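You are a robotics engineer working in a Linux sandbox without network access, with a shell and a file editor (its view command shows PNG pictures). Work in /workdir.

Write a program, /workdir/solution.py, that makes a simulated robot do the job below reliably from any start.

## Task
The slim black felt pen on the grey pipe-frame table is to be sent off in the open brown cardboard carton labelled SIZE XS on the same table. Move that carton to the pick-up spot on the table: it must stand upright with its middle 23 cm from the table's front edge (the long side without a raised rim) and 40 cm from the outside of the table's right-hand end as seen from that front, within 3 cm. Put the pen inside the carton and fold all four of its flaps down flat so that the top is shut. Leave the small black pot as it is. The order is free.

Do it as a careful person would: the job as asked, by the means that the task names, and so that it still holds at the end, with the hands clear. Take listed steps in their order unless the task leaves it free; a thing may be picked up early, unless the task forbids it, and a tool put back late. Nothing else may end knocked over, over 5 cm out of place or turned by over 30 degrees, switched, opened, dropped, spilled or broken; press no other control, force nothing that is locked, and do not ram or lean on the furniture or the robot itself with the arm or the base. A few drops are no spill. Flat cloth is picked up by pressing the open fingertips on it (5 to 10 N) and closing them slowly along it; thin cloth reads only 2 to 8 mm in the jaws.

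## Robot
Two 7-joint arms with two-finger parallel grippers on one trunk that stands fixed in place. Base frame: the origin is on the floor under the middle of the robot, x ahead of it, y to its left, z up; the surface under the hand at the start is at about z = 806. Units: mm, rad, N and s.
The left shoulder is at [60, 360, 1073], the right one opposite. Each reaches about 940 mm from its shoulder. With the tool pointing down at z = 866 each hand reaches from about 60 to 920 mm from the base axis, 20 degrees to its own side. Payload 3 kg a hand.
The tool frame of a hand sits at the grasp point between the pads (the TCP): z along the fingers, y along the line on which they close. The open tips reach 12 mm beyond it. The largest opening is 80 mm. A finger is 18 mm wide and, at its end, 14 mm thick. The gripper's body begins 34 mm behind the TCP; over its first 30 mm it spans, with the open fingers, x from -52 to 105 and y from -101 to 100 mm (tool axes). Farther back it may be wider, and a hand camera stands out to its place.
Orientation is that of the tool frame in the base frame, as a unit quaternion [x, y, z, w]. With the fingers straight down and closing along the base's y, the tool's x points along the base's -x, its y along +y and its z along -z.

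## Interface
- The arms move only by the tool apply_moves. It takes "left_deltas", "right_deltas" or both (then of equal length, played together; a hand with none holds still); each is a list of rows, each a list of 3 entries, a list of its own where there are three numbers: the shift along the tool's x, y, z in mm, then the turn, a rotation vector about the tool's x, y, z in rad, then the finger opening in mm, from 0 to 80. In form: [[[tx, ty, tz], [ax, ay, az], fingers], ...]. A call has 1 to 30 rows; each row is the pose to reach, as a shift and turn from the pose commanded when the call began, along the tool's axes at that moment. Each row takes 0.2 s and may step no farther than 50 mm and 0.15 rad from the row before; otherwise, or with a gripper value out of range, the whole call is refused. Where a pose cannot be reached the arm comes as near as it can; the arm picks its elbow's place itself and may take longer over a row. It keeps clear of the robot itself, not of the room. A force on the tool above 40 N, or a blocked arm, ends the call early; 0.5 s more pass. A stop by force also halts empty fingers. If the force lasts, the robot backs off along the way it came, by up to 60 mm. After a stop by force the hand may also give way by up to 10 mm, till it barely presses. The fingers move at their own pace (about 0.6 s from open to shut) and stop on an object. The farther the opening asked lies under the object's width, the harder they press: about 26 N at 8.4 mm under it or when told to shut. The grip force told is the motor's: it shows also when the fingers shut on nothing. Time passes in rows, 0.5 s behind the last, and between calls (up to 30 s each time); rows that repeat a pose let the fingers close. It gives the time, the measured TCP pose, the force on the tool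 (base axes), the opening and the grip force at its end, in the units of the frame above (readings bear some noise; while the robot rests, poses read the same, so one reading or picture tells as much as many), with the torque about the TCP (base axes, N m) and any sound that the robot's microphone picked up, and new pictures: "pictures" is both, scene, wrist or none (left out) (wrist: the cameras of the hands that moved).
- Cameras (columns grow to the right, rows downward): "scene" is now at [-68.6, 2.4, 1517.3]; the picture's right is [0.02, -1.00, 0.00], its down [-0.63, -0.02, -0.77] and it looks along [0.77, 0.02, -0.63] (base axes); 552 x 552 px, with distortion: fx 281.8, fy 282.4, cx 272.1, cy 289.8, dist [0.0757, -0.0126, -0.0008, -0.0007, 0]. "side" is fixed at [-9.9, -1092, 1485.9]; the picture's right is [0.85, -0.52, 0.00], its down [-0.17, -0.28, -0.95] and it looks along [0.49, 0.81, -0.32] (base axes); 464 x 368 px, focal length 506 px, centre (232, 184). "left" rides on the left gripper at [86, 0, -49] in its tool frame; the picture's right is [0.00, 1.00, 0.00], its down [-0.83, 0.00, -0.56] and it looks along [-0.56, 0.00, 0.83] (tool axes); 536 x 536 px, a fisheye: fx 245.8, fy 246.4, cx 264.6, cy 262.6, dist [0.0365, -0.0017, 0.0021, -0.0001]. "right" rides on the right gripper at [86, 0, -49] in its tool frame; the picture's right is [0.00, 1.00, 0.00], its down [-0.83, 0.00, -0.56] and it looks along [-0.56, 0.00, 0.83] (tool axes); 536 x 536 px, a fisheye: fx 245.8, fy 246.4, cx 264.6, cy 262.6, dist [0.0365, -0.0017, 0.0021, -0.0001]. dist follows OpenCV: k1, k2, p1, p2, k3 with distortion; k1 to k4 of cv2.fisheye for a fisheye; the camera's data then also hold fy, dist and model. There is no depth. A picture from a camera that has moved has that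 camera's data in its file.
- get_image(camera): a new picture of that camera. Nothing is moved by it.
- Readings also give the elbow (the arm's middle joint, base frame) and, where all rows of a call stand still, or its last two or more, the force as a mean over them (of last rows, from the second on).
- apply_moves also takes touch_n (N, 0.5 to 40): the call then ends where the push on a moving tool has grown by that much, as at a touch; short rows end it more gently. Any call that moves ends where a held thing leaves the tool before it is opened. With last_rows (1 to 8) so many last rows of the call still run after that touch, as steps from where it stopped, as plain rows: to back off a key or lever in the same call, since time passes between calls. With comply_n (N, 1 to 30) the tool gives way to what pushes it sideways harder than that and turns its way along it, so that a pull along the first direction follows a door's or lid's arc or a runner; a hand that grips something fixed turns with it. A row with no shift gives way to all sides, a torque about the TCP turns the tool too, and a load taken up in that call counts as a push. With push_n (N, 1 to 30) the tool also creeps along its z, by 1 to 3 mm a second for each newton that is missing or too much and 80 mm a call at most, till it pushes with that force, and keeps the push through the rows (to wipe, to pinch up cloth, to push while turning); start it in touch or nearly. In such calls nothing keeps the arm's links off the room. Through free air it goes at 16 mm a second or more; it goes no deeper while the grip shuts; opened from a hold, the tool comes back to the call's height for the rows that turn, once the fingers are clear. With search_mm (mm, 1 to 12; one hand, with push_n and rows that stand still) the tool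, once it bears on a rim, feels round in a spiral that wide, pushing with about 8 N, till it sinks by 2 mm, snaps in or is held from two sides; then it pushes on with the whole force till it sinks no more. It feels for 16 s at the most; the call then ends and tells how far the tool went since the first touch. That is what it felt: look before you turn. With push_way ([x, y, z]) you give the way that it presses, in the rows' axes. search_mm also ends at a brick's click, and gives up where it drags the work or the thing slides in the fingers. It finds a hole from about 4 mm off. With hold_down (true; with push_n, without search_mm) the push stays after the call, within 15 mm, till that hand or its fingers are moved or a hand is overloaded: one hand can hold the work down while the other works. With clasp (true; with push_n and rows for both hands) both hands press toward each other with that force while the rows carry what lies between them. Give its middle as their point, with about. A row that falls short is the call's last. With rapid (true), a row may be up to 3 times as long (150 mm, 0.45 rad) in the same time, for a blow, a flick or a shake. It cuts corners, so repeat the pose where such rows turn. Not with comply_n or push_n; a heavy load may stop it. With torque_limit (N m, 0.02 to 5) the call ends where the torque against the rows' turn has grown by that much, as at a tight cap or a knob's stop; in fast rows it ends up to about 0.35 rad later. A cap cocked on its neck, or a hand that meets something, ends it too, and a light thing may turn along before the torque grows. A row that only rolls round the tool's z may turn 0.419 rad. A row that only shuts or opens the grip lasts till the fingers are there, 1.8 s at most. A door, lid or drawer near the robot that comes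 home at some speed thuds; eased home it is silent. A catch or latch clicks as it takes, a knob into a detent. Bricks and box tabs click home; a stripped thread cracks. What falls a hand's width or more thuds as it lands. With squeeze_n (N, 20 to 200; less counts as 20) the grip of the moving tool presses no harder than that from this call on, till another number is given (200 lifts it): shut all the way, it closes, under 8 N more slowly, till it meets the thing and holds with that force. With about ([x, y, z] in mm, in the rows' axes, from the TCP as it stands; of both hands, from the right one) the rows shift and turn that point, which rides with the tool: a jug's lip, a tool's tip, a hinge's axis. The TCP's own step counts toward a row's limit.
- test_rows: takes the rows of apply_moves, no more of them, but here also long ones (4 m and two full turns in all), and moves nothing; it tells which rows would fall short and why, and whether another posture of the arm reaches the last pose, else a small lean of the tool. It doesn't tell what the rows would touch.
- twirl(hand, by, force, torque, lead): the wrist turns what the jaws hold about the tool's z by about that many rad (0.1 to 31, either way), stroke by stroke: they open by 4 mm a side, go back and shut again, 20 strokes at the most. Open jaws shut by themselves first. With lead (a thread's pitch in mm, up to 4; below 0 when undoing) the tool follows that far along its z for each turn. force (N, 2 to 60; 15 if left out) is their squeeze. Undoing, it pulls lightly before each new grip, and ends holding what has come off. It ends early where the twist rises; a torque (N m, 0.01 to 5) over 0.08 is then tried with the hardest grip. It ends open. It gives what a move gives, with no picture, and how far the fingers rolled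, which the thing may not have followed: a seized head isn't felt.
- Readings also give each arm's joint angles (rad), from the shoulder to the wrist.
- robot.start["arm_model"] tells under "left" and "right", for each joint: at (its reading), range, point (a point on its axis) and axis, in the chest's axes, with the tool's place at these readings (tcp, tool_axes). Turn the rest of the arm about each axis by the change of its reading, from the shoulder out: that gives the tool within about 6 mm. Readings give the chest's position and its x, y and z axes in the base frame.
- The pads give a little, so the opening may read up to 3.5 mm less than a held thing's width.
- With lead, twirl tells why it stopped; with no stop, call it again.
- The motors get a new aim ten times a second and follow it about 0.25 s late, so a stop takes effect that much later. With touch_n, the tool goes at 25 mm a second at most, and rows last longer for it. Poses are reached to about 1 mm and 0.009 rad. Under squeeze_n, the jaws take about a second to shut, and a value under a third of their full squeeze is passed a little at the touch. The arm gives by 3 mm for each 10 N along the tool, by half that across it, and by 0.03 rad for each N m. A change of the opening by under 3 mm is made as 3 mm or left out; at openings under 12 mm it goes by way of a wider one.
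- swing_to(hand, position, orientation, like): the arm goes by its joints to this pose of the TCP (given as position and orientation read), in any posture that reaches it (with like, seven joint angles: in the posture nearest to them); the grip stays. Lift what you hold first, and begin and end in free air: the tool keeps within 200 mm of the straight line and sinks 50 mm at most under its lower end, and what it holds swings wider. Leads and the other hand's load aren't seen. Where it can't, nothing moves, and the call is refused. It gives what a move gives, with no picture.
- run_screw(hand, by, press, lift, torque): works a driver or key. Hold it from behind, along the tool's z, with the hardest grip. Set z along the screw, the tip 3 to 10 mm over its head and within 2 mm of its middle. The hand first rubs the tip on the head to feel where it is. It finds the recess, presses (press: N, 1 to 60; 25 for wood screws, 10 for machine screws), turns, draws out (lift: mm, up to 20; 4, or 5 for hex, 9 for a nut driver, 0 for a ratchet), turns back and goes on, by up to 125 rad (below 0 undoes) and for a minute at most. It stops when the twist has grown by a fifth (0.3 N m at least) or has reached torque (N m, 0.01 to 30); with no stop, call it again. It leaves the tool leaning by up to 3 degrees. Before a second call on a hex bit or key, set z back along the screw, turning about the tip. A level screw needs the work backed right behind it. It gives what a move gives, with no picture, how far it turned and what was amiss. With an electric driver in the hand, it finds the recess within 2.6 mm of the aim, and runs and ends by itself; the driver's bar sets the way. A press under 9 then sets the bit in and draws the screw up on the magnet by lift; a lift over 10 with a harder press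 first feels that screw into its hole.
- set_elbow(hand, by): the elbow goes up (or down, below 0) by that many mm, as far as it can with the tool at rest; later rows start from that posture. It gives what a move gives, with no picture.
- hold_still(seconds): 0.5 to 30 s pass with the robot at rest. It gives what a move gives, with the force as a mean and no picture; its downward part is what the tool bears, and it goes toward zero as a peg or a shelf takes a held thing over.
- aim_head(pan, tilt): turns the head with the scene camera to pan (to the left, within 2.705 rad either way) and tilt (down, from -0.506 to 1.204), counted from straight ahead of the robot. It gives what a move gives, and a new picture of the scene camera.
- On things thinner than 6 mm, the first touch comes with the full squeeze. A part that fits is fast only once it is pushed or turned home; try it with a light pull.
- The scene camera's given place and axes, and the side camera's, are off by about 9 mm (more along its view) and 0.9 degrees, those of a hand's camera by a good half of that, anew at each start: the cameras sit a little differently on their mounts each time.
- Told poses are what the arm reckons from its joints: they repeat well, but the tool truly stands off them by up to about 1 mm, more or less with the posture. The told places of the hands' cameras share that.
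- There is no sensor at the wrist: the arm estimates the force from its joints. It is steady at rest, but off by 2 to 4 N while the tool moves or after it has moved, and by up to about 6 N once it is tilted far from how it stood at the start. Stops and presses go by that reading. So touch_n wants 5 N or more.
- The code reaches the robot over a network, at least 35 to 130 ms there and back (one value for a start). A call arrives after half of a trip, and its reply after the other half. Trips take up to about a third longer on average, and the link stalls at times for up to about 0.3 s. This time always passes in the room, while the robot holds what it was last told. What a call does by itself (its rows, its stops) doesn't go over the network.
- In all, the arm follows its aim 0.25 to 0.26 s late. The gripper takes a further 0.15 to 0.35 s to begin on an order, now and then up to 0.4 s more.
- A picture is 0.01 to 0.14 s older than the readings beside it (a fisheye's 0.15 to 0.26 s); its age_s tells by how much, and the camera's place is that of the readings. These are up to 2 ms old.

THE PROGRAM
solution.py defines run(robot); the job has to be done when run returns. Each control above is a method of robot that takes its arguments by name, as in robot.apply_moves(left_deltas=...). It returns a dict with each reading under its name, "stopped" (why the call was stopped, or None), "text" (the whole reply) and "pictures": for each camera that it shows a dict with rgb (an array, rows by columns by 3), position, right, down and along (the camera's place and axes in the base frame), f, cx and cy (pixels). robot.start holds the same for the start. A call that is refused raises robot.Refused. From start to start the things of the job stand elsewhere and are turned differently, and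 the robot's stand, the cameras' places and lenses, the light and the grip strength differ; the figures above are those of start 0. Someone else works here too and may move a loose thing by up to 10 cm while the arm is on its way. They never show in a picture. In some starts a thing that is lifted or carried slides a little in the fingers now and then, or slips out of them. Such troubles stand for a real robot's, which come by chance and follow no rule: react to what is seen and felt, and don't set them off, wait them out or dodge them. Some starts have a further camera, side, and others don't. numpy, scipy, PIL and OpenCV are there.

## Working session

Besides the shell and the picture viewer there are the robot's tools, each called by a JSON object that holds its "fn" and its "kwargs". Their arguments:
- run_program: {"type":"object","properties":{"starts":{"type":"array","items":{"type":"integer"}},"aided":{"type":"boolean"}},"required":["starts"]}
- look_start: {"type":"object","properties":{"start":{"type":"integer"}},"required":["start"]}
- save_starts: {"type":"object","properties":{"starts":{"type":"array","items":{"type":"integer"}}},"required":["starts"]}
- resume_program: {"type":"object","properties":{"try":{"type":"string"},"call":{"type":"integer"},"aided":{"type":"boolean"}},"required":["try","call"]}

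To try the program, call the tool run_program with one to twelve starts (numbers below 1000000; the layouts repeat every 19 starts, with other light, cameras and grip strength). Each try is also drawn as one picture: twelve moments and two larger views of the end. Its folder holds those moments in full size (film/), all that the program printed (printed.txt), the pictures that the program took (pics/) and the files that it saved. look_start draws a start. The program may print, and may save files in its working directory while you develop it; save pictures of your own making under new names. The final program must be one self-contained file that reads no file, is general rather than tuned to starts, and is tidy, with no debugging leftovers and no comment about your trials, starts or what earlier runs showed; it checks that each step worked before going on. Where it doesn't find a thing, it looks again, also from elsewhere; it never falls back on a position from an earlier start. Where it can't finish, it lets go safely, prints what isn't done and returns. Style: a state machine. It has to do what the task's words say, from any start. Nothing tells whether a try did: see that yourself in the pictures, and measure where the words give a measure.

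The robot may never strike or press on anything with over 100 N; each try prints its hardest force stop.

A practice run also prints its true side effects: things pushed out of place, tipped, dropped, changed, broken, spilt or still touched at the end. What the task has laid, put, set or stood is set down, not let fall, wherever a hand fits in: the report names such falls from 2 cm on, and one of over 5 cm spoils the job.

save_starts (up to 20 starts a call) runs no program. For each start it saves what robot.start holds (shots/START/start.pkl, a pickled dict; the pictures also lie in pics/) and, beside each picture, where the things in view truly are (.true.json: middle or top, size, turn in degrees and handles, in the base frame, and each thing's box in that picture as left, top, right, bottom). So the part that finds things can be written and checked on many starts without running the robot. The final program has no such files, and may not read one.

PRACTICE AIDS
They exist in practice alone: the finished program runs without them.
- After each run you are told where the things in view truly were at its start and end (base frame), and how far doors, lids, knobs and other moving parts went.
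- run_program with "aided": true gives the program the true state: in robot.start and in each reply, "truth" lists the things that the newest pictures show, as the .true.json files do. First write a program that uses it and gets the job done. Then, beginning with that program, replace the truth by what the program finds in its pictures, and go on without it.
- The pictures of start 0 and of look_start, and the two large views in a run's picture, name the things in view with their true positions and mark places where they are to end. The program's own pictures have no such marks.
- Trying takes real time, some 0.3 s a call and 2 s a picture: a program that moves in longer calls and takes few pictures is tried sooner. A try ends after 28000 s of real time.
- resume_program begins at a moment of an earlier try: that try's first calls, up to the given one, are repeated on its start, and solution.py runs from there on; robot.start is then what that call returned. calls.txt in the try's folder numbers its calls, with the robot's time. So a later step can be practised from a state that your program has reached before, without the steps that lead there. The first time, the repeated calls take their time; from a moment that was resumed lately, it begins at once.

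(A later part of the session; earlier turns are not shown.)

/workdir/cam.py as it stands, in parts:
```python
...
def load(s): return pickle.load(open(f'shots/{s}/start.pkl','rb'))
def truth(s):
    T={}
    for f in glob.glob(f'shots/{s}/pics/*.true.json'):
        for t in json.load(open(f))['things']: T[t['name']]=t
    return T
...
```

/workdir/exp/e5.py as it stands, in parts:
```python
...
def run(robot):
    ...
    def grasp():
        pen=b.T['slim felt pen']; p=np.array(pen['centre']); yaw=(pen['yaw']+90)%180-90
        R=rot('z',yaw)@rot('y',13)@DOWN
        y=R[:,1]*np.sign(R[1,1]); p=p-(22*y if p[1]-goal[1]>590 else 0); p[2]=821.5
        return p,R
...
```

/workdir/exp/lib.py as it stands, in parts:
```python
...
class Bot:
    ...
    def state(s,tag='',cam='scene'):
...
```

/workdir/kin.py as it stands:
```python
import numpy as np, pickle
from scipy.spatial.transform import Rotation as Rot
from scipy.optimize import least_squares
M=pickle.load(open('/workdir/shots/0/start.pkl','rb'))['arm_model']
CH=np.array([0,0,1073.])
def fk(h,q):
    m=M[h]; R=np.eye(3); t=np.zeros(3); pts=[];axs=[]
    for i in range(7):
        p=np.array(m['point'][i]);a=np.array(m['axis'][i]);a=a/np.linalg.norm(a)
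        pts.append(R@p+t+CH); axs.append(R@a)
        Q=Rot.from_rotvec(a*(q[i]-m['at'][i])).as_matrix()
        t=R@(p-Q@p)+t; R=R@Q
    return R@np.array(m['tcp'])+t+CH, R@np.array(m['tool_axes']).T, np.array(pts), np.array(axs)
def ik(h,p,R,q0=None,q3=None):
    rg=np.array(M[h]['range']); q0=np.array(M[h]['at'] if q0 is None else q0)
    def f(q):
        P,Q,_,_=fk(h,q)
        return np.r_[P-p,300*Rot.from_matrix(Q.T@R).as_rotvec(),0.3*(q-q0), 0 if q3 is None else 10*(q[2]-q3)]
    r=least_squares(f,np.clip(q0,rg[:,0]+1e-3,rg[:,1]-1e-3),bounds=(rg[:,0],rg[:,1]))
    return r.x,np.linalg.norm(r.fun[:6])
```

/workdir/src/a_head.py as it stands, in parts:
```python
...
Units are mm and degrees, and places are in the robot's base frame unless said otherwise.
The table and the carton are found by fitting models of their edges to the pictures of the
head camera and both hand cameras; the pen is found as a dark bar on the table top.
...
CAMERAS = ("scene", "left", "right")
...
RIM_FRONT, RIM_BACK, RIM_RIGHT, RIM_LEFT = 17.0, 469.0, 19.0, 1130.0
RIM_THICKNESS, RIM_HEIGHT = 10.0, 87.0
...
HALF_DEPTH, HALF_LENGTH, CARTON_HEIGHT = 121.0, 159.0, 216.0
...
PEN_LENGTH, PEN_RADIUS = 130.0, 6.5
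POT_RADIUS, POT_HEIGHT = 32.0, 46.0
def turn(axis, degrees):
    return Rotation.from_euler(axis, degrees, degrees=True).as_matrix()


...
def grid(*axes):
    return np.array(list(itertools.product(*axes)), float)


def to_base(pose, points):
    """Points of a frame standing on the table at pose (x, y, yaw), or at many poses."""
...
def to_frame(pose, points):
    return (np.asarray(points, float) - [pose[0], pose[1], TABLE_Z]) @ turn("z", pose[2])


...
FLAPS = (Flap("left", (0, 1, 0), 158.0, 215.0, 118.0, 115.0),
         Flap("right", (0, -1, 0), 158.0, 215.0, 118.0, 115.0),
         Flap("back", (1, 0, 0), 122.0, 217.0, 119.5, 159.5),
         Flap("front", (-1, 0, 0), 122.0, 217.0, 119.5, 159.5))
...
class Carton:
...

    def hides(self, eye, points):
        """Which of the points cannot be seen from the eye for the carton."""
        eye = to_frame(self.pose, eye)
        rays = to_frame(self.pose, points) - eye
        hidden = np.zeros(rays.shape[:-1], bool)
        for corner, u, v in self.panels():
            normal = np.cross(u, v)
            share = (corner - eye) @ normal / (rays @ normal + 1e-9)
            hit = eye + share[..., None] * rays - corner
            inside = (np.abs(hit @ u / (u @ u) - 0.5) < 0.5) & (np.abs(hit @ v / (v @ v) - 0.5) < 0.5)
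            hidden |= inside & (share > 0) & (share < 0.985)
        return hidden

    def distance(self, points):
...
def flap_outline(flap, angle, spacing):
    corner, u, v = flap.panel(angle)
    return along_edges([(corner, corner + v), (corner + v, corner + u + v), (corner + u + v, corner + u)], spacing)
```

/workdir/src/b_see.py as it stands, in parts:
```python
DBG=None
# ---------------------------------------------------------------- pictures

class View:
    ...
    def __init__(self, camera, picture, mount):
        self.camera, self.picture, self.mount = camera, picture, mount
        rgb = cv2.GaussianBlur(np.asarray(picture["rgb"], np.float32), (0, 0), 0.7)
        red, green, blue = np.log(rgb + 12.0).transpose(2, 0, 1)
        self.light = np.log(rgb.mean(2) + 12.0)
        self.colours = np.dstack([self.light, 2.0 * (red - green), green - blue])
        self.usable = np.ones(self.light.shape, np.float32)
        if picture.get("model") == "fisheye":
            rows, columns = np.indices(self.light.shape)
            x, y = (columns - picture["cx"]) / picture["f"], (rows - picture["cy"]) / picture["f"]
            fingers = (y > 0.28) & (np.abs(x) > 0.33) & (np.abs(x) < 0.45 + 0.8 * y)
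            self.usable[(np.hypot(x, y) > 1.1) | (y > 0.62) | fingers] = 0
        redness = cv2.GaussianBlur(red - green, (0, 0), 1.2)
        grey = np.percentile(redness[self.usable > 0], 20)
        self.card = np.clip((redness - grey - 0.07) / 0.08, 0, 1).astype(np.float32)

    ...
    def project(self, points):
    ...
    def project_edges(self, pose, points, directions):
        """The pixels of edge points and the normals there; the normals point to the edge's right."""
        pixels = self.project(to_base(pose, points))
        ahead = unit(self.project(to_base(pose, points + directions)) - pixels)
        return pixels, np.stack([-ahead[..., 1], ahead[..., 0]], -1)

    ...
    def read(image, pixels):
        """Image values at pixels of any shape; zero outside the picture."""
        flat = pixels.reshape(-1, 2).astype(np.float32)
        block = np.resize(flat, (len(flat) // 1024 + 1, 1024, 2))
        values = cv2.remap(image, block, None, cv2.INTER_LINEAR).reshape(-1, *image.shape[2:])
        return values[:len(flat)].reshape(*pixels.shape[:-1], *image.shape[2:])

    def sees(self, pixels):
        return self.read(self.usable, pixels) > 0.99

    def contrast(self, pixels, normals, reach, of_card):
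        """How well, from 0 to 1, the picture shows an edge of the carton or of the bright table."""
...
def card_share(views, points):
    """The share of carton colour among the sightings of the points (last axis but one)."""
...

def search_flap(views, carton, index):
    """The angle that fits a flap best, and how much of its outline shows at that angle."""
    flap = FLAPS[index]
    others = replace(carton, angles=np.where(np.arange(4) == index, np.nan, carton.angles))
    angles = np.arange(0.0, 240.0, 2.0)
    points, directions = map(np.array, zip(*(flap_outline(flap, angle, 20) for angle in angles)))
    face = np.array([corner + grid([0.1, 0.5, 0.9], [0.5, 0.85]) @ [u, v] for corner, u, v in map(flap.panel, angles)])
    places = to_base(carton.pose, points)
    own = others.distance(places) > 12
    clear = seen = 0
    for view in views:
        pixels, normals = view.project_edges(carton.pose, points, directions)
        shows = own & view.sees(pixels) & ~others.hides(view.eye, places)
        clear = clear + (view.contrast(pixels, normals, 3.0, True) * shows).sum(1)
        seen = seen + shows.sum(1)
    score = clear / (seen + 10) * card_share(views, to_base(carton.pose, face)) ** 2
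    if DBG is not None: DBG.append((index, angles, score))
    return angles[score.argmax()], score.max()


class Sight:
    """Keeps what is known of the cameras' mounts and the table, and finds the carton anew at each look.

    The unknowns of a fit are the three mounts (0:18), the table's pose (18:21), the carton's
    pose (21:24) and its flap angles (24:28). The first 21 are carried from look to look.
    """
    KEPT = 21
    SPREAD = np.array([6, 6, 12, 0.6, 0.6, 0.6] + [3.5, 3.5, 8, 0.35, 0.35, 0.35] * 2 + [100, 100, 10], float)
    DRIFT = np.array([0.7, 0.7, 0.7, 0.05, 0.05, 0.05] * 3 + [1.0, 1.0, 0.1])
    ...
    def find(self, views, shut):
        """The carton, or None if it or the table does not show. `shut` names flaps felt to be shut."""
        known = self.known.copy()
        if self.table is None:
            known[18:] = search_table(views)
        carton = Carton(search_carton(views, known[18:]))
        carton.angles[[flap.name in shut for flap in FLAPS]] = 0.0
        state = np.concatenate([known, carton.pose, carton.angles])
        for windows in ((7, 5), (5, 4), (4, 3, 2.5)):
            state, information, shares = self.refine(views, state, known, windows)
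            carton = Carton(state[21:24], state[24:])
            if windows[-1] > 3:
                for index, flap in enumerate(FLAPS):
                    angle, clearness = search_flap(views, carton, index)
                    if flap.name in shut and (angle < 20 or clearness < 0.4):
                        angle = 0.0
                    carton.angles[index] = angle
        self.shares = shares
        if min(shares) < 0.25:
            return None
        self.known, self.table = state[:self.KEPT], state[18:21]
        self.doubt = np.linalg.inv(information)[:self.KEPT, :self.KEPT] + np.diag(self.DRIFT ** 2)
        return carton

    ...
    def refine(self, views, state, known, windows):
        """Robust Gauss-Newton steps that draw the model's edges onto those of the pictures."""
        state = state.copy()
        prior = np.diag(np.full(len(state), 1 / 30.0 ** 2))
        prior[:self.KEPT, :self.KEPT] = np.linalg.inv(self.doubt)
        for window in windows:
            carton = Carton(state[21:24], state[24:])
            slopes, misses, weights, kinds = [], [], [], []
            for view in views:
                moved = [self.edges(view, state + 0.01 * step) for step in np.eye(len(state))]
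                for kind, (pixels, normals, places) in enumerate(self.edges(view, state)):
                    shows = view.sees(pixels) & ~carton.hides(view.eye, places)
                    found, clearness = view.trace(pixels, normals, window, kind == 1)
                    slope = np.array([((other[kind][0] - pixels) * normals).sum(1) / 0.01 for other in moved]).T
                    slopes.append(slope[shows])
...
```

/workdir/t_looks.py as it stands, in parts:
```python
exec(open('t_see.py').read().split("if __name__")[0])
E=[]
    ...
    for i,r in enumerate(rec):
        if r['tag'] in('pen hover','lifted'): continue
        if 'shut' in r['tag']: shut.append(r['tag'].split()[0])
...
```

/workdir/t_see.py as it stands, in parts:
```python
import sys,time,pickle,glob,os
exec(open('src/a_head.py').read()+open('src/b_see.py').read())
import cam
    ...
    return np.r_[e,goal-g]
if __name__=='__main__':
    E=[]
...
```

View /workdir/v/tmp.png

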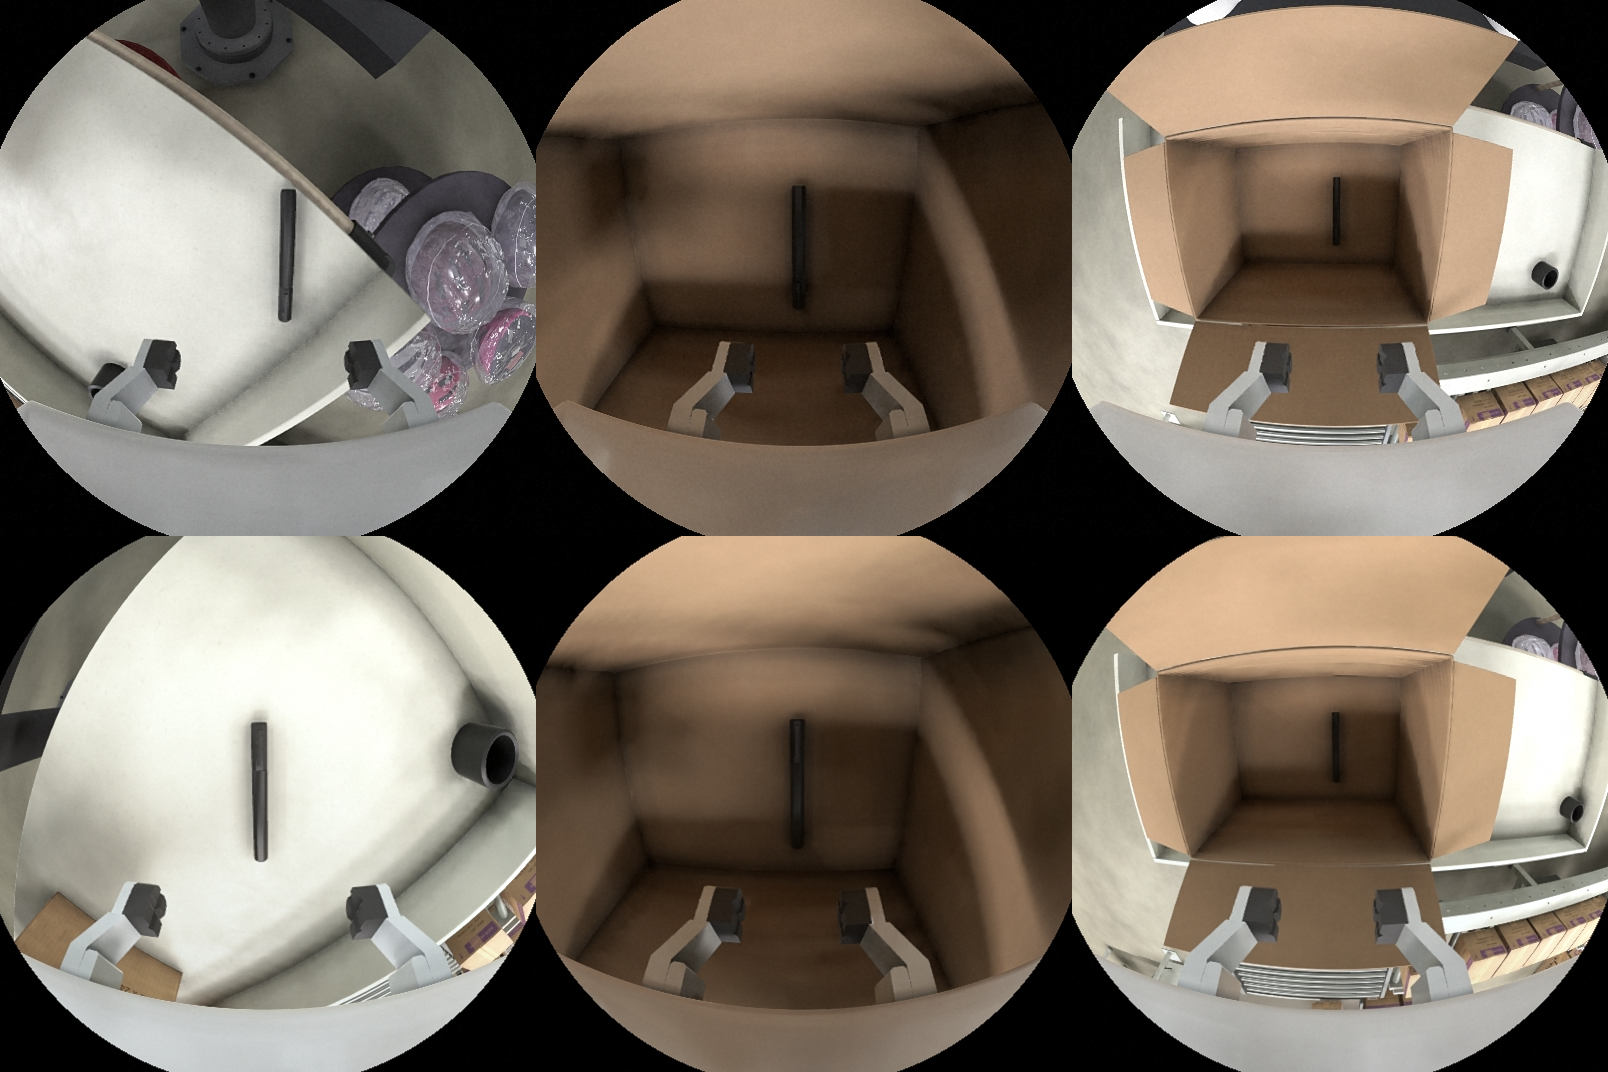

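```bash
cd /workdir && python3 - <<'E'
s=open('src/b_see.py').read()
s=s.replace("DBG=None\n","").replace("    if DBG is not None: DBG.append((index, angles, score))\n","")
s=s.replace("""        self.light = np.log(rgb.mean(2) + 12.0)
""","""        self.light, self.red = np.log(rgb.mean(2) + 12.0), np.ascontiguousarray(red)
""")
old=s[s.index("def search_flap"):s.index("class Sight")]
new='''def search_flap(views, carton, index, felt_shut):
    """The angle that fits a flap best. It takes clear evidence to overrule what is expected of it."""
    flap = FLAPS[index]
    others = replace(carton, angles=np.where(np.arange(4) == index, np.nan, carton.angles))
    angles = np.arange(0.0, 240.0, 2.0)
    points, directions = map(np.array, zip(*(flap_outline(flap, angle, 20) for angle in angles)))
    face = np.array([corner + grid([0.1, 0.5, 0.9], [0.5, 0.85]) @ [u, v] for corner, u, v in map(flap.panel, angles)])
    places = to_base(carton.pose, points)
    own = others.distance(places) > 15
    clear = seen = 0
    for view in views:
        pixels, normals = view.project_edges(carton.pose, points, directions)
        shows = own & view.sees(pixels) & ~others.hides(view.eye, places)
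        clear = clear + (view.contrast(pixels, normals, 3.0, True) * shows).sum(1)
        seen = seen + shows.sum(1)
    score = clear / (seen + 10) * card_share(views, to_base(carton.pose, face)) ** 2
    if felt_shut:
        score *= (angles > 20) & (angles < 150 + 60 * (index < 2)) & (score > 0.5)
    else:
        score *= np.interp(angles, [40, 80], [0.5, 1.0])
    return angles[score.argmax()]


'''
s=s.replace(old,new)
old=s[s.index("            if windows[-1] > 3:"):s.index("        self.shares = shares")]
new='''            if windows[-1] > 3:
                for index, flap in enumerate(FLAPS):
                    carton.angles[index] = search_flap(views, carton, index, flap.name in shut)
'''
s=s.replace(old,new)
s=s.replace("""        prior[:self.KEPT, :self.KEPT] = np.linalg.inv(self.doubt)
""","""        prior[:self.KEPT, :self.KEPT] = np.linalg.inv(self.doubt)
        prior[24:, 24:] += np.diag(100.0 * (state[24:] == 0))
""")
open('src/b_see.py','w').write(s)
open('src/c_pen.py','w').write('''# ---------------------------------------------------------------- the pen and the pot

@dataclass
class Pen:
    centre: np.ndarray
    yaw: float

    def differs(self, other, shift, twist):
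        return (np.linalg.norm(self.centre - other.centre) > shift
                or abs((self.yaw - other.yaw + 90) % 180 - 90) > twist)


class DarkMap:
    """The table from above: where it shows, and where things darker than their surroundings lie on it."""
    CELL = 2.0

    def __init__(self, views, table, carton, height, widest, contrast):
        xs = np.arange(RIM_FRONT - 6, RIM_BACK - RIM_THICKNESS, self.CELL)
        ys = np.arange(RIM_RIGHT + RIM_THICKNESS, RIM_LEFT - RIM_THICKNESS, self.CELL)
        self.places = to_base(table, np.stack(np.meshgrid(xs, ys, [height], indexing="ij"), -1)[:, :, 0])
        block = np.ones((int(widest / self.CELL) | 1,) * 2, np.uint8)
        dark = seen = 0
        for view in views:
            pixels = view.project(self.places)
            shows = view.sees(pixels) & ~carton.hides(view.eye, self.places)
            depth = cv2.morphologyEx(view.read(view.red, pixels), cv2.MORPH_BLACKHAT, block)
            dark, seen = dark + np.clip(2 * depth / contrast - 0.8, 0, 1) * shows, seen + shows
        self.dark = (dark / np.maximum(seen, 1)).astype(np.float32)
        self.seen = (seen > 0).astype(np.float32)

    def offsets(self, reach):
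        steps = np.arange(-reach, reach + 1, self.CELL)
        return np.meshgrid(steps, steps, indexing="ij")

    def match(self, shape, around):
        """At each cell, how dark the seen part of a shape is, less how dark it is around the shape."""
        def total(image, weights):
            return cv2.filter2D(image, -1, weights.astype(np.float32), borderType=cv2.BORDER_CONSTANT)
        weights = shape - 0.6 * around * shape.sum() / around.sum()
        return total(self.dark, weights) / np.maximum(total(self.seen, shape), 0.75 * shape.sum())


def find_pen(views, table, carton):
    """The pen on the table or on the carton's floor, or None."""
    chart = DarkMap(views, table, carton, PEN_RADIUS, 40, 0.7)
    x, y = chart.offsets(90)
    best, pen = 0.0, None
    for yaw in np.arange(0.0, 180.0, 5.0):
        cos, sin = np.cos(np.radians(yaw)), np.sin(np.radians(yaw))
        along, strip = np.abs(x * cos + y * sin), np.abs(y * cos - x * sin) < PEN_RADIUS - 1.5
        score = chart.match(strip & (along < PEN_LENGTH / 2), strip & (np.abs(along - 83) < 7))
        if score.max() > best:
            best, pen = score.max(), Pen(chart.places.reshape(-1, 3)[score.argmax()], yaw + table[2])
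    find_pen.best = best
    if best < 0.55:
        return None
    near = np.abs((chart.places - pen.centre) @ turn("z", pen.yaw))
    near = (near[..., 0] < PEN_LENGTH / 2 + 12) & (near[..., 1] < 2 * PEN_RADIUS)
    places, weights = chart.places[near], chart.dark[near]
    axis = np.linalg.eigh(np.cov(places[:, :2].T, aweights=weights))[1][:, 1]
    return Pen(np.average(places, 0, weights), np.degrees(np.arctan2(axis[1], axis[0])))


def find_pot(views, table, carton):
    """The middle of the pot, or None."""
    chart = DarkMap(views, table, carton, POT_HEIGHT / 2, 130, 1.2)
    radius = np.hypot(*chart.offsets(70))
    score = chart.match(radius < POT_RADIUS, np.abs(radius - 64) < 6) * ~carton.covers(chart.places)
    find_pot.best = score.max()
    return chart.places[score > 0.97 * score.max()].mean(0) if score.max() > 0.5 else None


''')
s=open('src/a_head.py').read()
s=s.replace('''    def hides(self, eye, points):''','''    def covers(self, points):
        return (np.abs(to_frame(self.pose, points)[..., :2]) < [HALF_DEPTH, HALF_LENGTH]).all(-1)

    def hides(self, eye, points):''')
open('src/a_head.py','w').write(s)
s=open('t_see.py').read().replace("open('src/b_see.py').read())","open('src/b_see.py').read()+open('src/c_pen.py').read())")
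open('t_see.py','w').write(s)
E
cat > t_pen.py <<'E'
exec(open('t_see.py').read().split("if __name__")[0])
def rp(tag,views,S,c,T,pot=True):
    t0=time.time(); p=find_pen(views,S.table,c); dt=time.time()-t0; t=T['slim felt pen']
    o=f'{tag:>14} pen %.2f '%find_pen.best+('NONE' if p is None else f"{p.centre[:2]-t['centre'][:2]} {(p.yaw-t['yaw']+90)%180-90:.1f}")+' %.1fs'%dt
    if pot: q=find_pot(views,S.table,c); o+=' pot %.2f '%find_pot.best+str(None if q is None else to_frame(S.table,q)[:2])
    a=np.array([T[f.name+' flap']['now'] for f in FLAPS]); print(o,'flaps',c.angles-a)
for f in sys.argv[1:]:
    if f.isdigit():
        d=cam.load(int(f)); S=Sight(); views=[S.view(k,d['pictures'][k]) for k in CAMERAS]; c=S.find(views,()); rp(f,views,S,c,cam.truth(int(f))); continue
    rec=pickle.load(open(f,'rb')); S=Sight(); shut=[]; print(f)
    for r in rec:
        if 'shut' in r['tag']: shut.append(r['tag'].split()[0])
        views=[S.view(k,r['pictures'][k]) for k in CAMERAS]
        if r['tag']=='pen hover': rp(r['tag'],views[1:2],S,c,r['truth'],False); continue
        c=S.find(views,shut); rp(r['tag'],views,S,c,r['truth'])
E
python3 t_pen.py $(seq 0 18) > a.txt & python3 t_pen.py runs/010_start{21,24,26}/looks.pkl > b.txt; wait; cat a.txt b.txt | cut -c1-150
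```

```text
             0 pen 0.99 [-3.3 -1.6] -0.6 0.4s pot 0.90 [372.  983.1] flaps [ 0.3 -0.4 -1.1  0.7]
             1 pen 0.95 [-3.   0.8] 0.6 0.4s pot 0.85 [ 431.  1017.6] flaps [-0.3 -1.   2.   0.8]
             2 pen 0.99 [-5.2 -4.2] -0.1 0.4s pot 0.83 [ 407.1 1023.5] flaps [-1.  -1.1  3.2 -1.8]
             3 pen 0.98 [-3.6 -5.4] 0.3 0.4s pot 0.90 [ 287.4 1022.8] flaps [-1.4 -1.9  1.5  0.2]
             4 pen 0.96 [ 0.1 -6.8] 0.1 0.4s pot 0.88 [ 320.  1022.4] flaps [ 0.  -0.9  0.8  0.6]
             5 pen 0.99 [-6.1 -3.4] 0.6 0.4s pot 0.90 [370.5 974.1] flaps [-0.4 -0.7  2.2  1. ]
             6 pen 1.00 [-6.8  3.3] 0.2 0.4s pot 0.88 [ 329.3 1024.2] flaps [-0.1 -0.9  1.   1.3]
             7 pen 0.97 [-2.7 -1.2] 0.5 0.5s pot 0.89 [ 319. 1022.] flaps [-1.3 -0.5  1.6  1.7]
             8 pen 0.96 [2.5 1.3] -0.4 0.4s pot 0.88 [ 312.3 1024.8] flaps [-0.5 -0.1  1.5  0.7]
             9 pen 0.66 [-3.7 -4.1] 0.4 0.4s pot 0.60 [ 379.4 1080.4] flaps [-0.6 -1.1  3.7  1.3]
            10 pen 0.99 [-1.7 -2.3] 0.4 0.4s pot 0.72 [ 374.8 1070.8] flaps [ 0.2 -0.2  1.4  0.7]
            11 pen 0.99 [-5.1 -6. ] -0.1 0.4s pot 0.66 [ 375.7 1083.3] flaps [-1.6 -1.5 -1.7 -1.7]
            12 pen 1.00 [-3.3 -0.2] -0.4 0.4s pot 0.78 [ 310.1 1015.7] flaps [-0.7 -0.8  0.5 -2.1]
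            13 pen 0.98 [-3.7  3.3] -0.1 0.4s pot 0.71 [ 378.  1081.8] flaps [-0.1 -0.3  0.7  0.8]
            14 pen 1.00 [-8.2 -0.6] 0.2 0.4s pot 0.90 [370.9 984.2] flaps [-0.2 -1.   0.8  1.1]
            15 pen 0.98 [-7.2 -3. ] 0.1 0.4s pot 0.77 [ 408.8 1018.6] flaps [-0.9 -1.1  2.3 -2.5]
            16 pen 0.92 [-5.  -2.7] 0.9 0.4s pot 0.72 [ 374.  1071.2] flaps [-0.7 -1.1  3.4  0.7]
            17 pen 0.98 [-4.3 -5.4] 0.3 0.4s pot 0.87 [ 412.3 1021.5] flaps [-0.6 -0.6 -0.8  0.7]
            18 pen 0.98 [-10.1  -0.8] 0.3 0.4s pot 0.76 [ 325.3 1023.2] flaps [-0.2 -1.2  1.9  0.6]
runs/010_start21/looks.pkl
          park pen 0.99 [3.4 5.2] -0.3 0.4s pot 0.78 [ 409. 1024.] flaps [-0.6 -0.6  1.9 -0.4]
         hover pen 1.00 [0.9 0.6] 0.1 0.4s pot 0.67 [ 407.3 1058.3] flaps [ 0.  -1.   4.  -0.4]
         moved pen 0.99 [-0.1  1. ] -0.0 0.4s pot 0.80 [ 406.7 1023.6] flaps [-0.1 -1.  -1.2  1.2]
     pen hover pen 1.00 [3.8 2.5] -0.3 0.4s flaps [-0.1 -1.  -1.2  1.2]
        lifted pen 0.96 [1.8 1.1] -0.4 0.4s pot 0.83 [ 406.8 1023.2] flaps [-0.3 -1.  -0.3  1.3]
        pen in pen 0.97 [1.  0.6] -0.6 0.4s pot 0.81 [ 406.5 1023.5] flaps [-0.2 -1.2 -0.4  1.4]
     left shut pen 0.99 [0.8 0.9] -0.9 0.4s pot 0.82 [ 406.1 1023.2] flaps [-0.  -1.5 -1.1  1.9]
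    right shut pen 0.99 [1.2 0.4] -0.9 0.4s pot 0.81 [ 404.5 1022.1] flaps [-0.  -0.  -1.6  2. ]
     back shut pen 0.99 [ 0.6 -0.1] -0.9 0.4s pot 0.80 [ 405.  1022.5] flaps [-0. -0.  0.  2.]
    front shut pen 0.99 [ 0.4 -0.5] -1.0 0.4s pot 0.80 [ 405.3 1022.8] flaps [0. 0. 0. 0.]
runs/010_start24/looks.pkl
          park pen 0.99 [-2.7  2.5] -0.0 0.4s pot 0.85 [366.  972.1] flaps [-0.8 -1.8  1.1  0.4]
         hover pen 0.73 [2.3 5.7] 0.5 0.4s pot 0.76 [367.6 971.8] flaps [-0.4 -1.3  1.4 -0.9]
         moved pen 0.98 [-2.9  1.1] -0.1 0.4s pot 0.85 [366.  972.1] flaps [-0.6 -1.3  0.1  0.2]
     pen hover pen 0.98 [-3.   1.6] -0.5 0.4s flaps [-0.6 -1.3  0.1  0.2]
        lifted pen 0.48 NONE 0.4s pot 0.84 [366.9 972.7] flaps [-1.1 -1.4  0.6  0.4]
        pen in pen 0.82 [10.7  1.1] 0.2 0.5s pot 0.85 [366.9 972.8] flaps [-0.4 -1.4  1.6  0.5]
     left shut pen 0.93 [1.3 0.9] -1.0 0.4s pot 0.85 [366.7 972.7] flaps [-0.  -1.7  0.3  1.1]
    right shut pen 0.64 [ -78.  -118.4] -87.8 0.4s pot 0.84 [366.  972.1] flaps [-0.  -0.  -1.2  1.5]
     back shut pen 0.73 [ -78.7 -124.2] -87.5 0.4s pot 0.85 [366.  971.9] flaps [-0.  -0.   0.   1.8]
    front shut pen 0.55 NONE 0.4s pot 0.85 [365.8 971.5] flaps [-0. -0.  0.  0.]
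runs/010_start26/looks.pkl
          park pen 0.98 [-1.3 -0.8] -0.2 0.4s pot 0.79 [ 323.5 1024.2] flaps [-0.3 -0.9  1.4 -1.1]
         hover pen 0.98 [-1.3  1.7] -0.2 0.4s pot 0.81 [ 322.  1027.2] flaps [ 0.2 -1.   3.4 -0.7]
         moved pen 0.90 [-5.4 -0.6] 0.3 0.5s pot 0.89 [ 320.8 1023.1] flaps [-0.7 -0.9 -0.  -5. ]
     pen hover pen 1.00 [0.7 3.2] 0.4 0.4s flaps [-0.7 -0.9 -0.  -5. ]
        lifted pen 0.57 [206.6 189.4] 37.1 0.4s pot 0.83 [ 323.9 1026.7] flaps [-0.5 -0.9  3.7 -4.8]
        pen in pen 0.77 [13.   1.3] -0.4 0.4s pot 0.89 [ 321.7 1023.8] flaps [ 0.2 -0.7  1.   1.7]
     left shut pen 0.84 [10.2  1.5] -0.4 0.4s pot 0.89 [ 321.4 1023.3] flaps [-0.  -1.  -0.4  2. ]
    right shut pen 0.66 [ -48.8 -133.8] 89.4 0.4s pot 0.89 [ 321.4 1023.4] flaps [-0.  -0.  -0.6  1.8]
     back shut pen 0.59 [ 95.9 597.7] 60.4 0.4s pot 0.89 [ 321.2 1022.9] flaps [-0.  -0.   0.   2.2]
    front shut pen 0.59 [ 97.2 595.5] 60.1 0.4s pot 0.89 [ 321.9 1023.1] flaps [ 0.  0.  0. -0.]
```

```bash
cd /workdir && python3 - <<'E'
s=open('src/c_pen.py').read()
s=s.replace("""        block = np.ones(""","""        contrast = np.where(carton.covers(self.places), 0.7, 1.15)
        block = np.ones(""").replace("height, widest, contrast):","height, widest):").replace("PEN_RADIUS, 40, 0.7)","PEN_RADIUS, 40)").replace("POT_HEIGHT / 2, 130, 1.2)","POT_HEIGHT / 2, 130)")
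open('src/c_pen.py','w').write(s)
E
python3 t_pen.py $(seq 0 18) runs/010_start{28,31}/looks.pkl > a.txt & python3 t_pen.py runs/010_start{21,24,26,33}/looks.pkl > b.txt; wait; cat a.txt b.txt | sed 's/flaps.*//' | grep -v shut | cut -c1-150
```

```text
             0 pen 0.84 [-5.2 -1.4] -0.7 0.5s pot 0.90 [372.  983.1] 
             1 pen 0.60 [-7.   0.9] 0.4 0.5s pot 0.87 [ 430.3 1016.9] 
             2 pen 0.79 [-4.2 -5.2] -0.0 0.4s pot 0.86 [ 406.2 1022.7] 
             3 pen 0.78 [-3.3 -6.3] 0.5 0.4s pot 0.91 [ 287.5 1022.8] 
             4 pen 0.59 [ 0.2 -6.5] -0.2 0.4s pot 0.88 [ 319.8 1022.4] 
             5 pen 0.79 [-8.  -5.3] 0.4 0.4s pot 0.91 [370.6 974.1] 
             6 pen 0.74 [-9.4  2.8] -0.1 0.4s pot 0.89 [ 329.3 1024.2] 
             7 pen 0.71 [-5.8 -2.9] 0.4 0.5s pot 0.90 [ 319.1 1021.9] 
             8 pen 0.75 [ 5.1 -2.2] -0.5 0.4s pot 0.89 [ 312.3 1024.6] 
             9 pen 0.58 [-3.9 -3.9] 0.2 0.4s pot 0.64 [ 377.9 1078.3] 
            10 pen 0.79 [-2.9 -3.4] 0.3 0.5s pot 0.75 [ 373.3 1069. ] 
            11 pen 0.76 [-8.9 -8.1] -0.4 0.4s pot 0.70 [ 372.2 1078.8] 
            12 pen 0.90 [-3.3  1.5] -0.3 0.5s pot 0.79 [ 310.3 1015.9] 
            13 pen 0.58 [-2.8  2.5] 0.4 0.4s pot 0.74 [ 375.5 1077.2] 
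            14 pen 0.91 [-8.8 -0.6] 0.1 0.4s pot 0.90 [370.7 984. ] 
            15 pen 0.77 [-9.7 -2.9] -0.1 0.5s pot 0.81 [ 408.3 1017.8] 
            16 pen 0.64 [-8.6 -4.1] 0.6 0.5s pot 0.75 [ 372.7 1069.7] 
            17 pen 0.83 [-3.  -6.2] 0.6 0.5s pot 0.90 [ 412.1 1020.8] 
            18 pen 0.84 [-10.6  -0.9] 0.4 0.5s pot 0.78 [ 324.7 1022.6] 
runs/010_start28/looks.pkl
          park pen 0.80 [ 1.7 -1.5] -0.5 0.5s pot 0.60 [ 396.  1103.7] 
         hover pen 0.56 [-19.5  22.6] -1.6 0.4s pot 0.58 [ 396.2 1105.3] 
         moved pen 0.83 [-1.6  1.4] -0.2 0.5s pot 0.60 [ 394.4 1103.2] 
     pen hover pen 0.81 [-2.   3.7] 0.6 0.4s 
        lifted pen 0.34 NONE 0.4s pot 0.86 [420.2 559.3] 
        pen in pen 0.67 [10.7 -2. ] 1.0 0.4s pot 0.61 [ 392.2 1101.8] 
runs/010_start31/looks.pkl
          park pen 0.83 [-0.  -1.4] 0.1 0.4s pot 0.88 [ 318.5 1024.9] 
         hover pen 0.70 [-0.7 -4.4] -1.0 0.4s pot 0.61 [163.1 776.4] 
         moved pen 0.74 [-0.1  1.3] 0.1 0.4s pot 0.88 [ 316.7 1024.2] 
     pen hover pen 0.90 [1.8 1.6] 0.4 0.4s 
        lifted pen 0.37 NONE 0.4s pot 0.88 [ 317.4 1024. ] 
        pen in pen 0.88 [13.6  0.1] -0.0 0.4s pot 0.88 [ 317.1 1024.7] 
runs/010_start21/looks.pkl
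          park pen 0.86 [4.  4.6] -0.2 0.5s pot 0.81 [ 408.6 1023.4] 
         hover pen 0.90 [1.  0.4] -0.1 0.5s pot 0.70 [ 409.3 1062.4] 
         moved pen 0.89 [0.3 0.6] -0.2 0.5s pot 0.84 [ 405.7 1022.3] 
     pen hover pen 0.91 [2.8 3.7] -0.6 0.4s 
        lifted pen 0.84 [ 3.3 -0.3] -0.5 0.5s pot 0.87 [ 406.1 1022.7] 
        pen in pen 0.82 [ 2.5 -1.1] -0.6 0.5s pot 0.85 [ 405.8 1022.5] 
runs/010_start24/looks.pkl
          park pen 0.79 [-4.6  0.8] 0.0 0.5s pot 0.86 [365.6 971.8] 
         hover pen 0.42 NONE 0.4s pot 0.78 [368.2 972.5] 
         moved pen 0.81 [-4.5 -0.4] 0.1 0.4s pot 0.85 [366.  972.1] 
     pen hover pen 0.90 [-3.3  0.9] 0.2 0.4s 
        lifted pen 0.28 NONE 0.5s pot 0.85 [366.8 972.6] 
        pen in pen 0.82 [10.7  1.1] 0.2 0.5s pot 0.85 [366.9 972.8] 
runs/010_start26/looks.pkl
          park pen 0.76 [-2.4 -1.2] -0.1 0.4s pot 0.80 [ 323.5 1024.2] 
         hover pen 0.75 [-3.1  0.9] -0.2 0.4s pot 0.83 [ 321.5 1026.5] 
         moved pen 0.71 [-6.1 -0.8] 0.4 0.4s pot 0.89 [ 320.6 1022.9] 
     pen hover pen 0.94 [-0.3  2.2] 0.3 0.4s 
        lifted pen 0.37 NONE 0.5s pot 0.83 [ 324.1 1026.9] 
        pen in pen 0.77 [13.   1.3] -0.4 0.4s pot 0.89 [ 321.8 1024. ] 
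runs/010_start33/looks.pkl
          park pen 0.90 [-6.3 -3. ] -0.3 0.4s pot 0.89 [370.2 982.2] 
         hover pen 0.65 [ 2.9 -0.2] -0.3 0.4s pot 0.84 [373.9 984.6] 
         moved pen 0.91 [-3.8  0.8] -0.2 0.4s pot 0.88 [369.5 982. ] 
     pen hover pen 0.95 [-1.8  1.9] -0.3 0.4s 
        lifted pen 0.21 NONE 0.4s pot 0.80 [366.7 976.7] 
        pen in pen 0.91 [9.1 1. ] 1.3 0.4s pot 0.88 [370.4 983. ] 
```

```bash
cd /workdir && python3 - <<'E'
s=open('src/c_pen.py').read()
s=s.replace("0.7, 1.15)","0.7, 0.85)")
s=s.replace("""        xs = np.arange(RIM_FRONT - 6, RIM_BACK - RIM_THICKNESS, self.CELL)
        ys = np.arange(RIM_RIGHT + RIM_THICKNESS, RIM_LEFT - RIM_THICKNESS, self.CELL)
""","""        inset = RIM_THICKNESS - 1.5 * height
        xs = np.arange(RIM_FRONT - 6, RIM_BACK - inset, self.CELL)
        ys = np.arange(RIM_RIGHT + inset, RIM_LEFT - inset, self.CELL)
""")
open('src/c_pen.py','w').write(s)
E
python3 t_pen.py $(seq 0 18) runs/010_start{28,31}/looks.pkl > a.txt & python3 t_pen.py runs/010_start{21,24,26,33}/looks.pkl > b.txt; wait; cat a.txt b.txt | sed 's/flaps.*//' | grep -v -e shut -e hover| cut -c1-150
```

```text
             0 pen 0.96 [-3.8 -1.7] -0.6 0.5s pot 0.92 [372.2 982.9] 
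             1 pen 0.89 [-3.8  0.8] 0.5 0.4s pot 0.88 [ 427.9 1008.3] 
             2 pen 0.97 [-5.  -4.3] -0.1 0.4s pot 0.93 [ 407.3 1020. ] 
             3 pen 0.95 [-3.5 -5.6] 0.4 0.4s pot 0.93 [ 288.  1023.5] 
             4 pen 0.89 [ 0.  -6.8] 0.0 0.4s pot 0.91 [ 320.3 1023.5] 
             5 pen 0.97 [-6.3 -3.9] 0.5 0.4s pot 0.91 [371.9 974.6] 
             6 pen 0.98 [-7.4  3.1] 0.1 0.4s pot 0.91 [ 329.  1023.7] 
             7 pen 0.94 [-3.3 -1.5] 0.5 0.4s pot 0.92 [ 319.4 1022.4] 
             8 pen 0.91 [3.4 0.1] -0.5 0.4s pot 0.92 [ 311.9 1024. ] 
             9 pen 0.65 [-4.1 -3.3] -0.1 0.4s pot 0.85 [ 378.2 1084.3] 
            10 pen 0.96 [-2.  -2.5] 0.3 0.4s pot 0.83 [ 371.6 1069.1] 
            11 pen 0.97 [-6.  -6.5] -0.2 0.4s pot 0.83 [ 363.8 1076.5] 
            12 pen 0.99 [-3.3  0.2] -0.4 0.4s pot 0.81 [ 310.  1015.5] 
            13 pen 0.91 [-3.5  3.3] 0.2 0.4s pot 0.92 [444.5  61.8] 
            14 pen 0.99 [-8.2 -0.6] 0.2 0.4s pot 0.90 [413.  471.1] 
            15 pen 0.96 [-7.5 -2.9] 0.0 0.4s pot 0.88 [ 413.3 1010.7] 
            16 pen 0.86 [-6.1 -3.1] 0.8 0.4s pot 0.86 [ 367.7 1068.3] 
            17 pen 0.96 [-3.9 -5.6] 0.5 0.4s pot 0.92 [ 414.9 1016. ] 
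            18 pen 0.96 [-10.4  -0.9] 0.4 0.4s pot 0.83 [ 324.  1021.7] 
runs/010_start28/looks.pkl
          park pen 0.93 [ 1.5 -1.1] -0.4 0.4s pot 0.87 [ 355.  1079.9] 
         moved pen 0.96 [-0.5  0. ] 0.2 0.4s pot 0.84 [ 355.2 1077.6] 
        lifted pen 0.63 [ 212.1 -318.3] -8.2 0.4s pot 0.85 [ 357.7 1080.5] 
        pen in pen 0.74 [ 9.8 -1.9] 0.9 0.4s pot 0.85 [ 355.2 1078.1] 
runs/010_start31/looks.pkl
          park pen 0.98 [-0.1 -2.3] 0.0 0.4s pot 0.90 [ 319.2 1025.9] 
         moved pen 0.96 [-0.1 -0.1] 0.1 0.4s pot 0.90 [ 315.9 1023.3] 
        lifted pen 0.45 NONE 0.4s pot 0.90 [ 317.6 1024.3] 
        pen in pen 0.87 [13.5  0.1] -0.0 0.4s pot 0.90 [ 317.8 1025.2] 
runs/010_start21/looks.pkl
          park pen 0.98 [3.6 5.1] -0.3 0.5s pot 0.90 [ 411.7 1020.9] 
         moved pen 0.98 [-0.   0.9] -0.1 0.4s pot 0.91 [ 408.6 1019.1] 
        lifted pen 0.94 [2.2 0.8] -0.4 0.4s pot 0.97 [475.4 634.2] 
        pen in pen 0.95 [1.3 0.3] -0.5 0.4s pot 0.91 [ 408.6 1019.2] 
runs/010_start24/looks.pkl
          park pen 0.98 [-2.8  2.4] 0.0 0.4s pot 0.89 [365.7 972. ] 
         moved pen 0.98 [-2.6  1.2] 0.0 0.4s pot 0.89 [366.1 972.3] 
        lifted pen 0.39 NONE 0.5s pot 0.88 [367.3 972.4] 
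        pen in pen 0.82 [10.7  1. ] 0.2 0.4s pot 0.89 [367.7 973.1] 
runs/010_start26/looks.pkl
          park pen 0.94 [-1.6 -1. ] -0.1 0.4s pot 0.85 [ 323.8 1024.6] 
         moved pen 0.87 [-5.8 -0.8] 0.4 0.4s pot 0.91 [ 320.3 1022.8] 
        lifted pen 0.47 NONE 0.4s pot 0.85 [ 324.  1026.9] 
        pen in pen 0.77 [13.   1.3] -0.4 0.4s pot 0.91 [ 322.1 1024.3] 
runs/010_start33/looks.pkl
          park pen 1.00 [-4.8 -2.9] -0.3 0.4s pot 0.86 [370.4 981.9] 
         moved pen 0.99 [-2.7  0.9] -0.2 0.4s pot 0.86 [368.  980.3] 
        lifted pen 0.25 NONE 0.4s pot 0.80 [367.  976.1] 
        pen in pen 0.91 [9.1 1. ] 1.3 0.5s pot 0.86 [369.2 981.5] 
```

```bash
cd /workdir && python3 - <<'E'
s=open('src/c_pen.py').read()
s=s.replace("height, widest):\n        inset = RIM_THICKNESS - 1.5 * height","height, widest, witnesses):\n        inset = RIM_THICKNESS - 1.5 * (height - PEN_RADIUS)")
s=s.replace("np.maximum(seen, 1))","np.maximum(seen, witnesses))").replace("PEN_RADIUS, 40)","PEN_RADIUS, 40, 1)").replace("POT_HEIGHT / 2, 130)","POT_HEIGHT / 2, 130, 2)")
open('src/c_pen.py','w').write(s)
E
python3 t_pen.py $(seq 0 18) runs/010_start{28,31}/looks.pkl > a.txt & python3 t_pen.py runs/010_start{21,24,26,33}/looks.pkl > b.txt; wait; cat a.txt b.txt | sed 's/flaps.*//' | grep -v -e shut -e hover -e 'pen in' | cut -c1-150 | awk '{print}' | head -50
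python3 - <<'E'
import kin,numpy as np
from scipy.spatial.transform import Rotation as Rot
r=lambda a,d:Rot.from_euler(a,d,degrees=True).as_matrix()
D=np.diag([-1.,1,-1]); q0=[0.07,-0.39,0,1.92,0,1.62,0.07]
for yaw in(-120,-90,0,90,150):
    q,e=kin.ik('left',np.array([520,450,822.]),r('z',yaw)@r('y',13)@D,q0); print(yaw,np.round(q,2),round(e,1))
R=r('x',-10)@r('z',-90)@D
for cx,cy in((701,-252),(725,-166),(652,-225),(674,-190),(735,-35),(738,-312),(580,-312)):
    print(cx,cy,round(np.hypot(cx-60,cy+140-360)),[round(kin.ik('left',np.array([cx,cy+dy,z]),R,q0)[1],1) for dy,z in((140,1170),(120,1070),(120,1002))])
E
```

```text
             0 pen 0.96 [-3.7 -1.6] -0.7 0.4s pot 0.92 [372.2 982.8] 
             1 pen 0.89 [-3.7  0.9] 0.5 0.4s pot 0.89 [ 428.  1008.5] 
             2 pen 0.97 [-5.  -4.3] -0.1 0.4s pot 0.93 [ 407.3 1020. ] 
             3 pen 0.95 [-3.5 -5.6] 0.4 0.4s pot 0.93 [ 287.8 1023.2] 
             4 pen 0.89 [ 0.1 -6.8] 0.0 0.4s pot 0.91 [ 320.3 1023.3] 
             5 pen 0.97 [-6.4 -3.8] 0.5 0.4s pot 0.91 [372.2 974.8] 
             6 pen 0.98 [-7.4  3.1] 0.1 0.5s pot 0.91 [ 329.2 1024. ] 
             7 pen 0.94 [-3.3 -1.5] 0.5 0.5s pot 0.92 [ 319.5 1022.6] 
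             8 pen 0.91 [3.3 0.1] -0.5 0.5s pot 0.92 [ 311.9 1023.7] 
             9 pen 0.65 [-4.1 -3.4] -0.0 0.5s pot 0.86 [ 377.2 1083.4] 
            10 pen 0.96 [-1.9 -2.5] 0.3 0.5s pot 0.84 [ 371.9 1069. ] 
            11 pen 0.97 [-6.  -6.5] -0.2 0.5s pot 0.84 [ 365.5 1076.2] 
            12 pen 0.99 [-3.3  0.1] -0.4 0.5s pot 0.81 [ 310.  1015.5] 
            13 pen 0.91 [-3.5  3.4] 0.2 0.5s pot 0.87 [ 371.6 1073.8] 
            14 pen 0.99 [-8.2 -0.6] 0.2 0.5s pot 0.89 [370.  982.4] 
            15 pen 0.96 [-7.5 -2.9] 0.0 0.5s pot 0.88 [ 413.4 1010.5] 
            16 pen 0.86 [-6.2 -3.1] 0.8 0.5s pot 0.87 [ 368.7 1068.6] 
            17 pen 0.96 [-3.9 -5.5] 0.5 0.5s pot 0.92 [ 414.9 1016.1] 
            18 pen 0.96 [-10.4  -0.9] 0.4 0.4s pot 0.83 [ 323.9 1021.6] 
runs/010_start28/looks.pkl
          park pen 0.93 [ 1.6 -1.1] -0.4 0.5s pot 0.86 [ 356.2 1080.6] 
         moved pen 0.96 [-0.4 -0. ] 0.2 0.5s pot 0.84 [ 356.5 1077.5] 
        lifted pen 0.47 NONE 0.5s pot 0.85 [ 358.4 1080.4] 
runs/010_start31/looks.pkl
          park pen 0.98 [-0.1 -2.3] 0.0 0.5s pot 0.90 [ 319.4 1025.9] 
         moved pen 0.96 [-0.1 -0.1] 0.1 0.5s pot 0.90 [ 316.4 1023.8] 
        lifted pen 0.45 NONE 0.5s pot 0.90 [ 317.5 1024.2] 
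runs/010_start21/looks.pkl
          park pen 0.98 [3.6 5.1] -0.3 0.5s pot 0.90 [ 411.7 1020.9] 
         moved pen 0.99 [-0.   0.9] -0.1 0.4s pot 0.91 [ 408.3 1019.2] 
        lifted pen 0.94 [2.3 0.7] -0.4 0.4s pot 0.90 [ 410.1 1020. ] 
runs/010_start24/looks.pkl
          park pen 0.98 [-2.8  2.4] 0.0 0.4s pot 0.90 [365.8 971.9] 
         moved pen 0.98 [-2.6  1.2] 0.0 0.5s pot 0.89 [366.  972.2] 
        lifted pen 0.39 NONE 0.5s pot 0.88 [367.5 972.6] 
runs/010_start26/looks.pkl
          park pen 0.94 [-1.7 -1. ] -0.1 0.5s pot 0.85 [ 323.6 1024.5] 
         moved pen 0.87 [-5.8 -0.8] 0.4 0.5s pot 0.91 [ 320.5 1022.8] 
        lifted pen 0.46 NONE 0.5s pot 0.85 [ 324.4 1027.2] 
runs/010_start33/looks.pkl
          park pen 1.00 [-4.8 -2.9] -0.3 0.5s pot 0.86 [370.6 981.9] 
         moved pen 0.99 [-2.7  0.9] -0.2 0.5s pot 0.86 [368.  980.2] 
        lifted pen 0.26 NONE 0.5s pot 0.80 [367.  976.2] 
-120 [-0.33  0.27  0.08  2.53 -0.79  0.26 -1.6 ] 0.0
-90 [-0.23  0.27  0.03  2.48 -0.61  0.41 -1.2 ] 0.0
0 [-0.1   0.33 -0.08  2.34 -0.02  0.7  -0.16] 0.0
90 [-0.    0.29 -0.21  2.43  0.57  0.54  0.86] 0.0
150 [ 0.17  0.28 -0.28  2.52  0.92  0.26  1.64] 0.0
701 -252 796 [np.float64(22.2), np.float64(4.5), np.float64(0.0)]
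725 -166 769 [np.float64(5.1), np.float64(0.0), np.float64(0.0)]
652 -225 741 [np.float64(0.0), np.float64(0.0), np.float64(0.0)]
674 -190 738 [np.float64(0.0), np.float64(0.0), np.float64(0.0)]
735 -35 722 [np.float64(0.0), np.float64(0.0), np.float64(0.0)]
738 -312 862 [np.float64(70.7), np.float64(56.0), np.float64(45.3)]
580 -312 744 [np.float64(0.0), np.float64(0.0), np.float64(0.0)]
```

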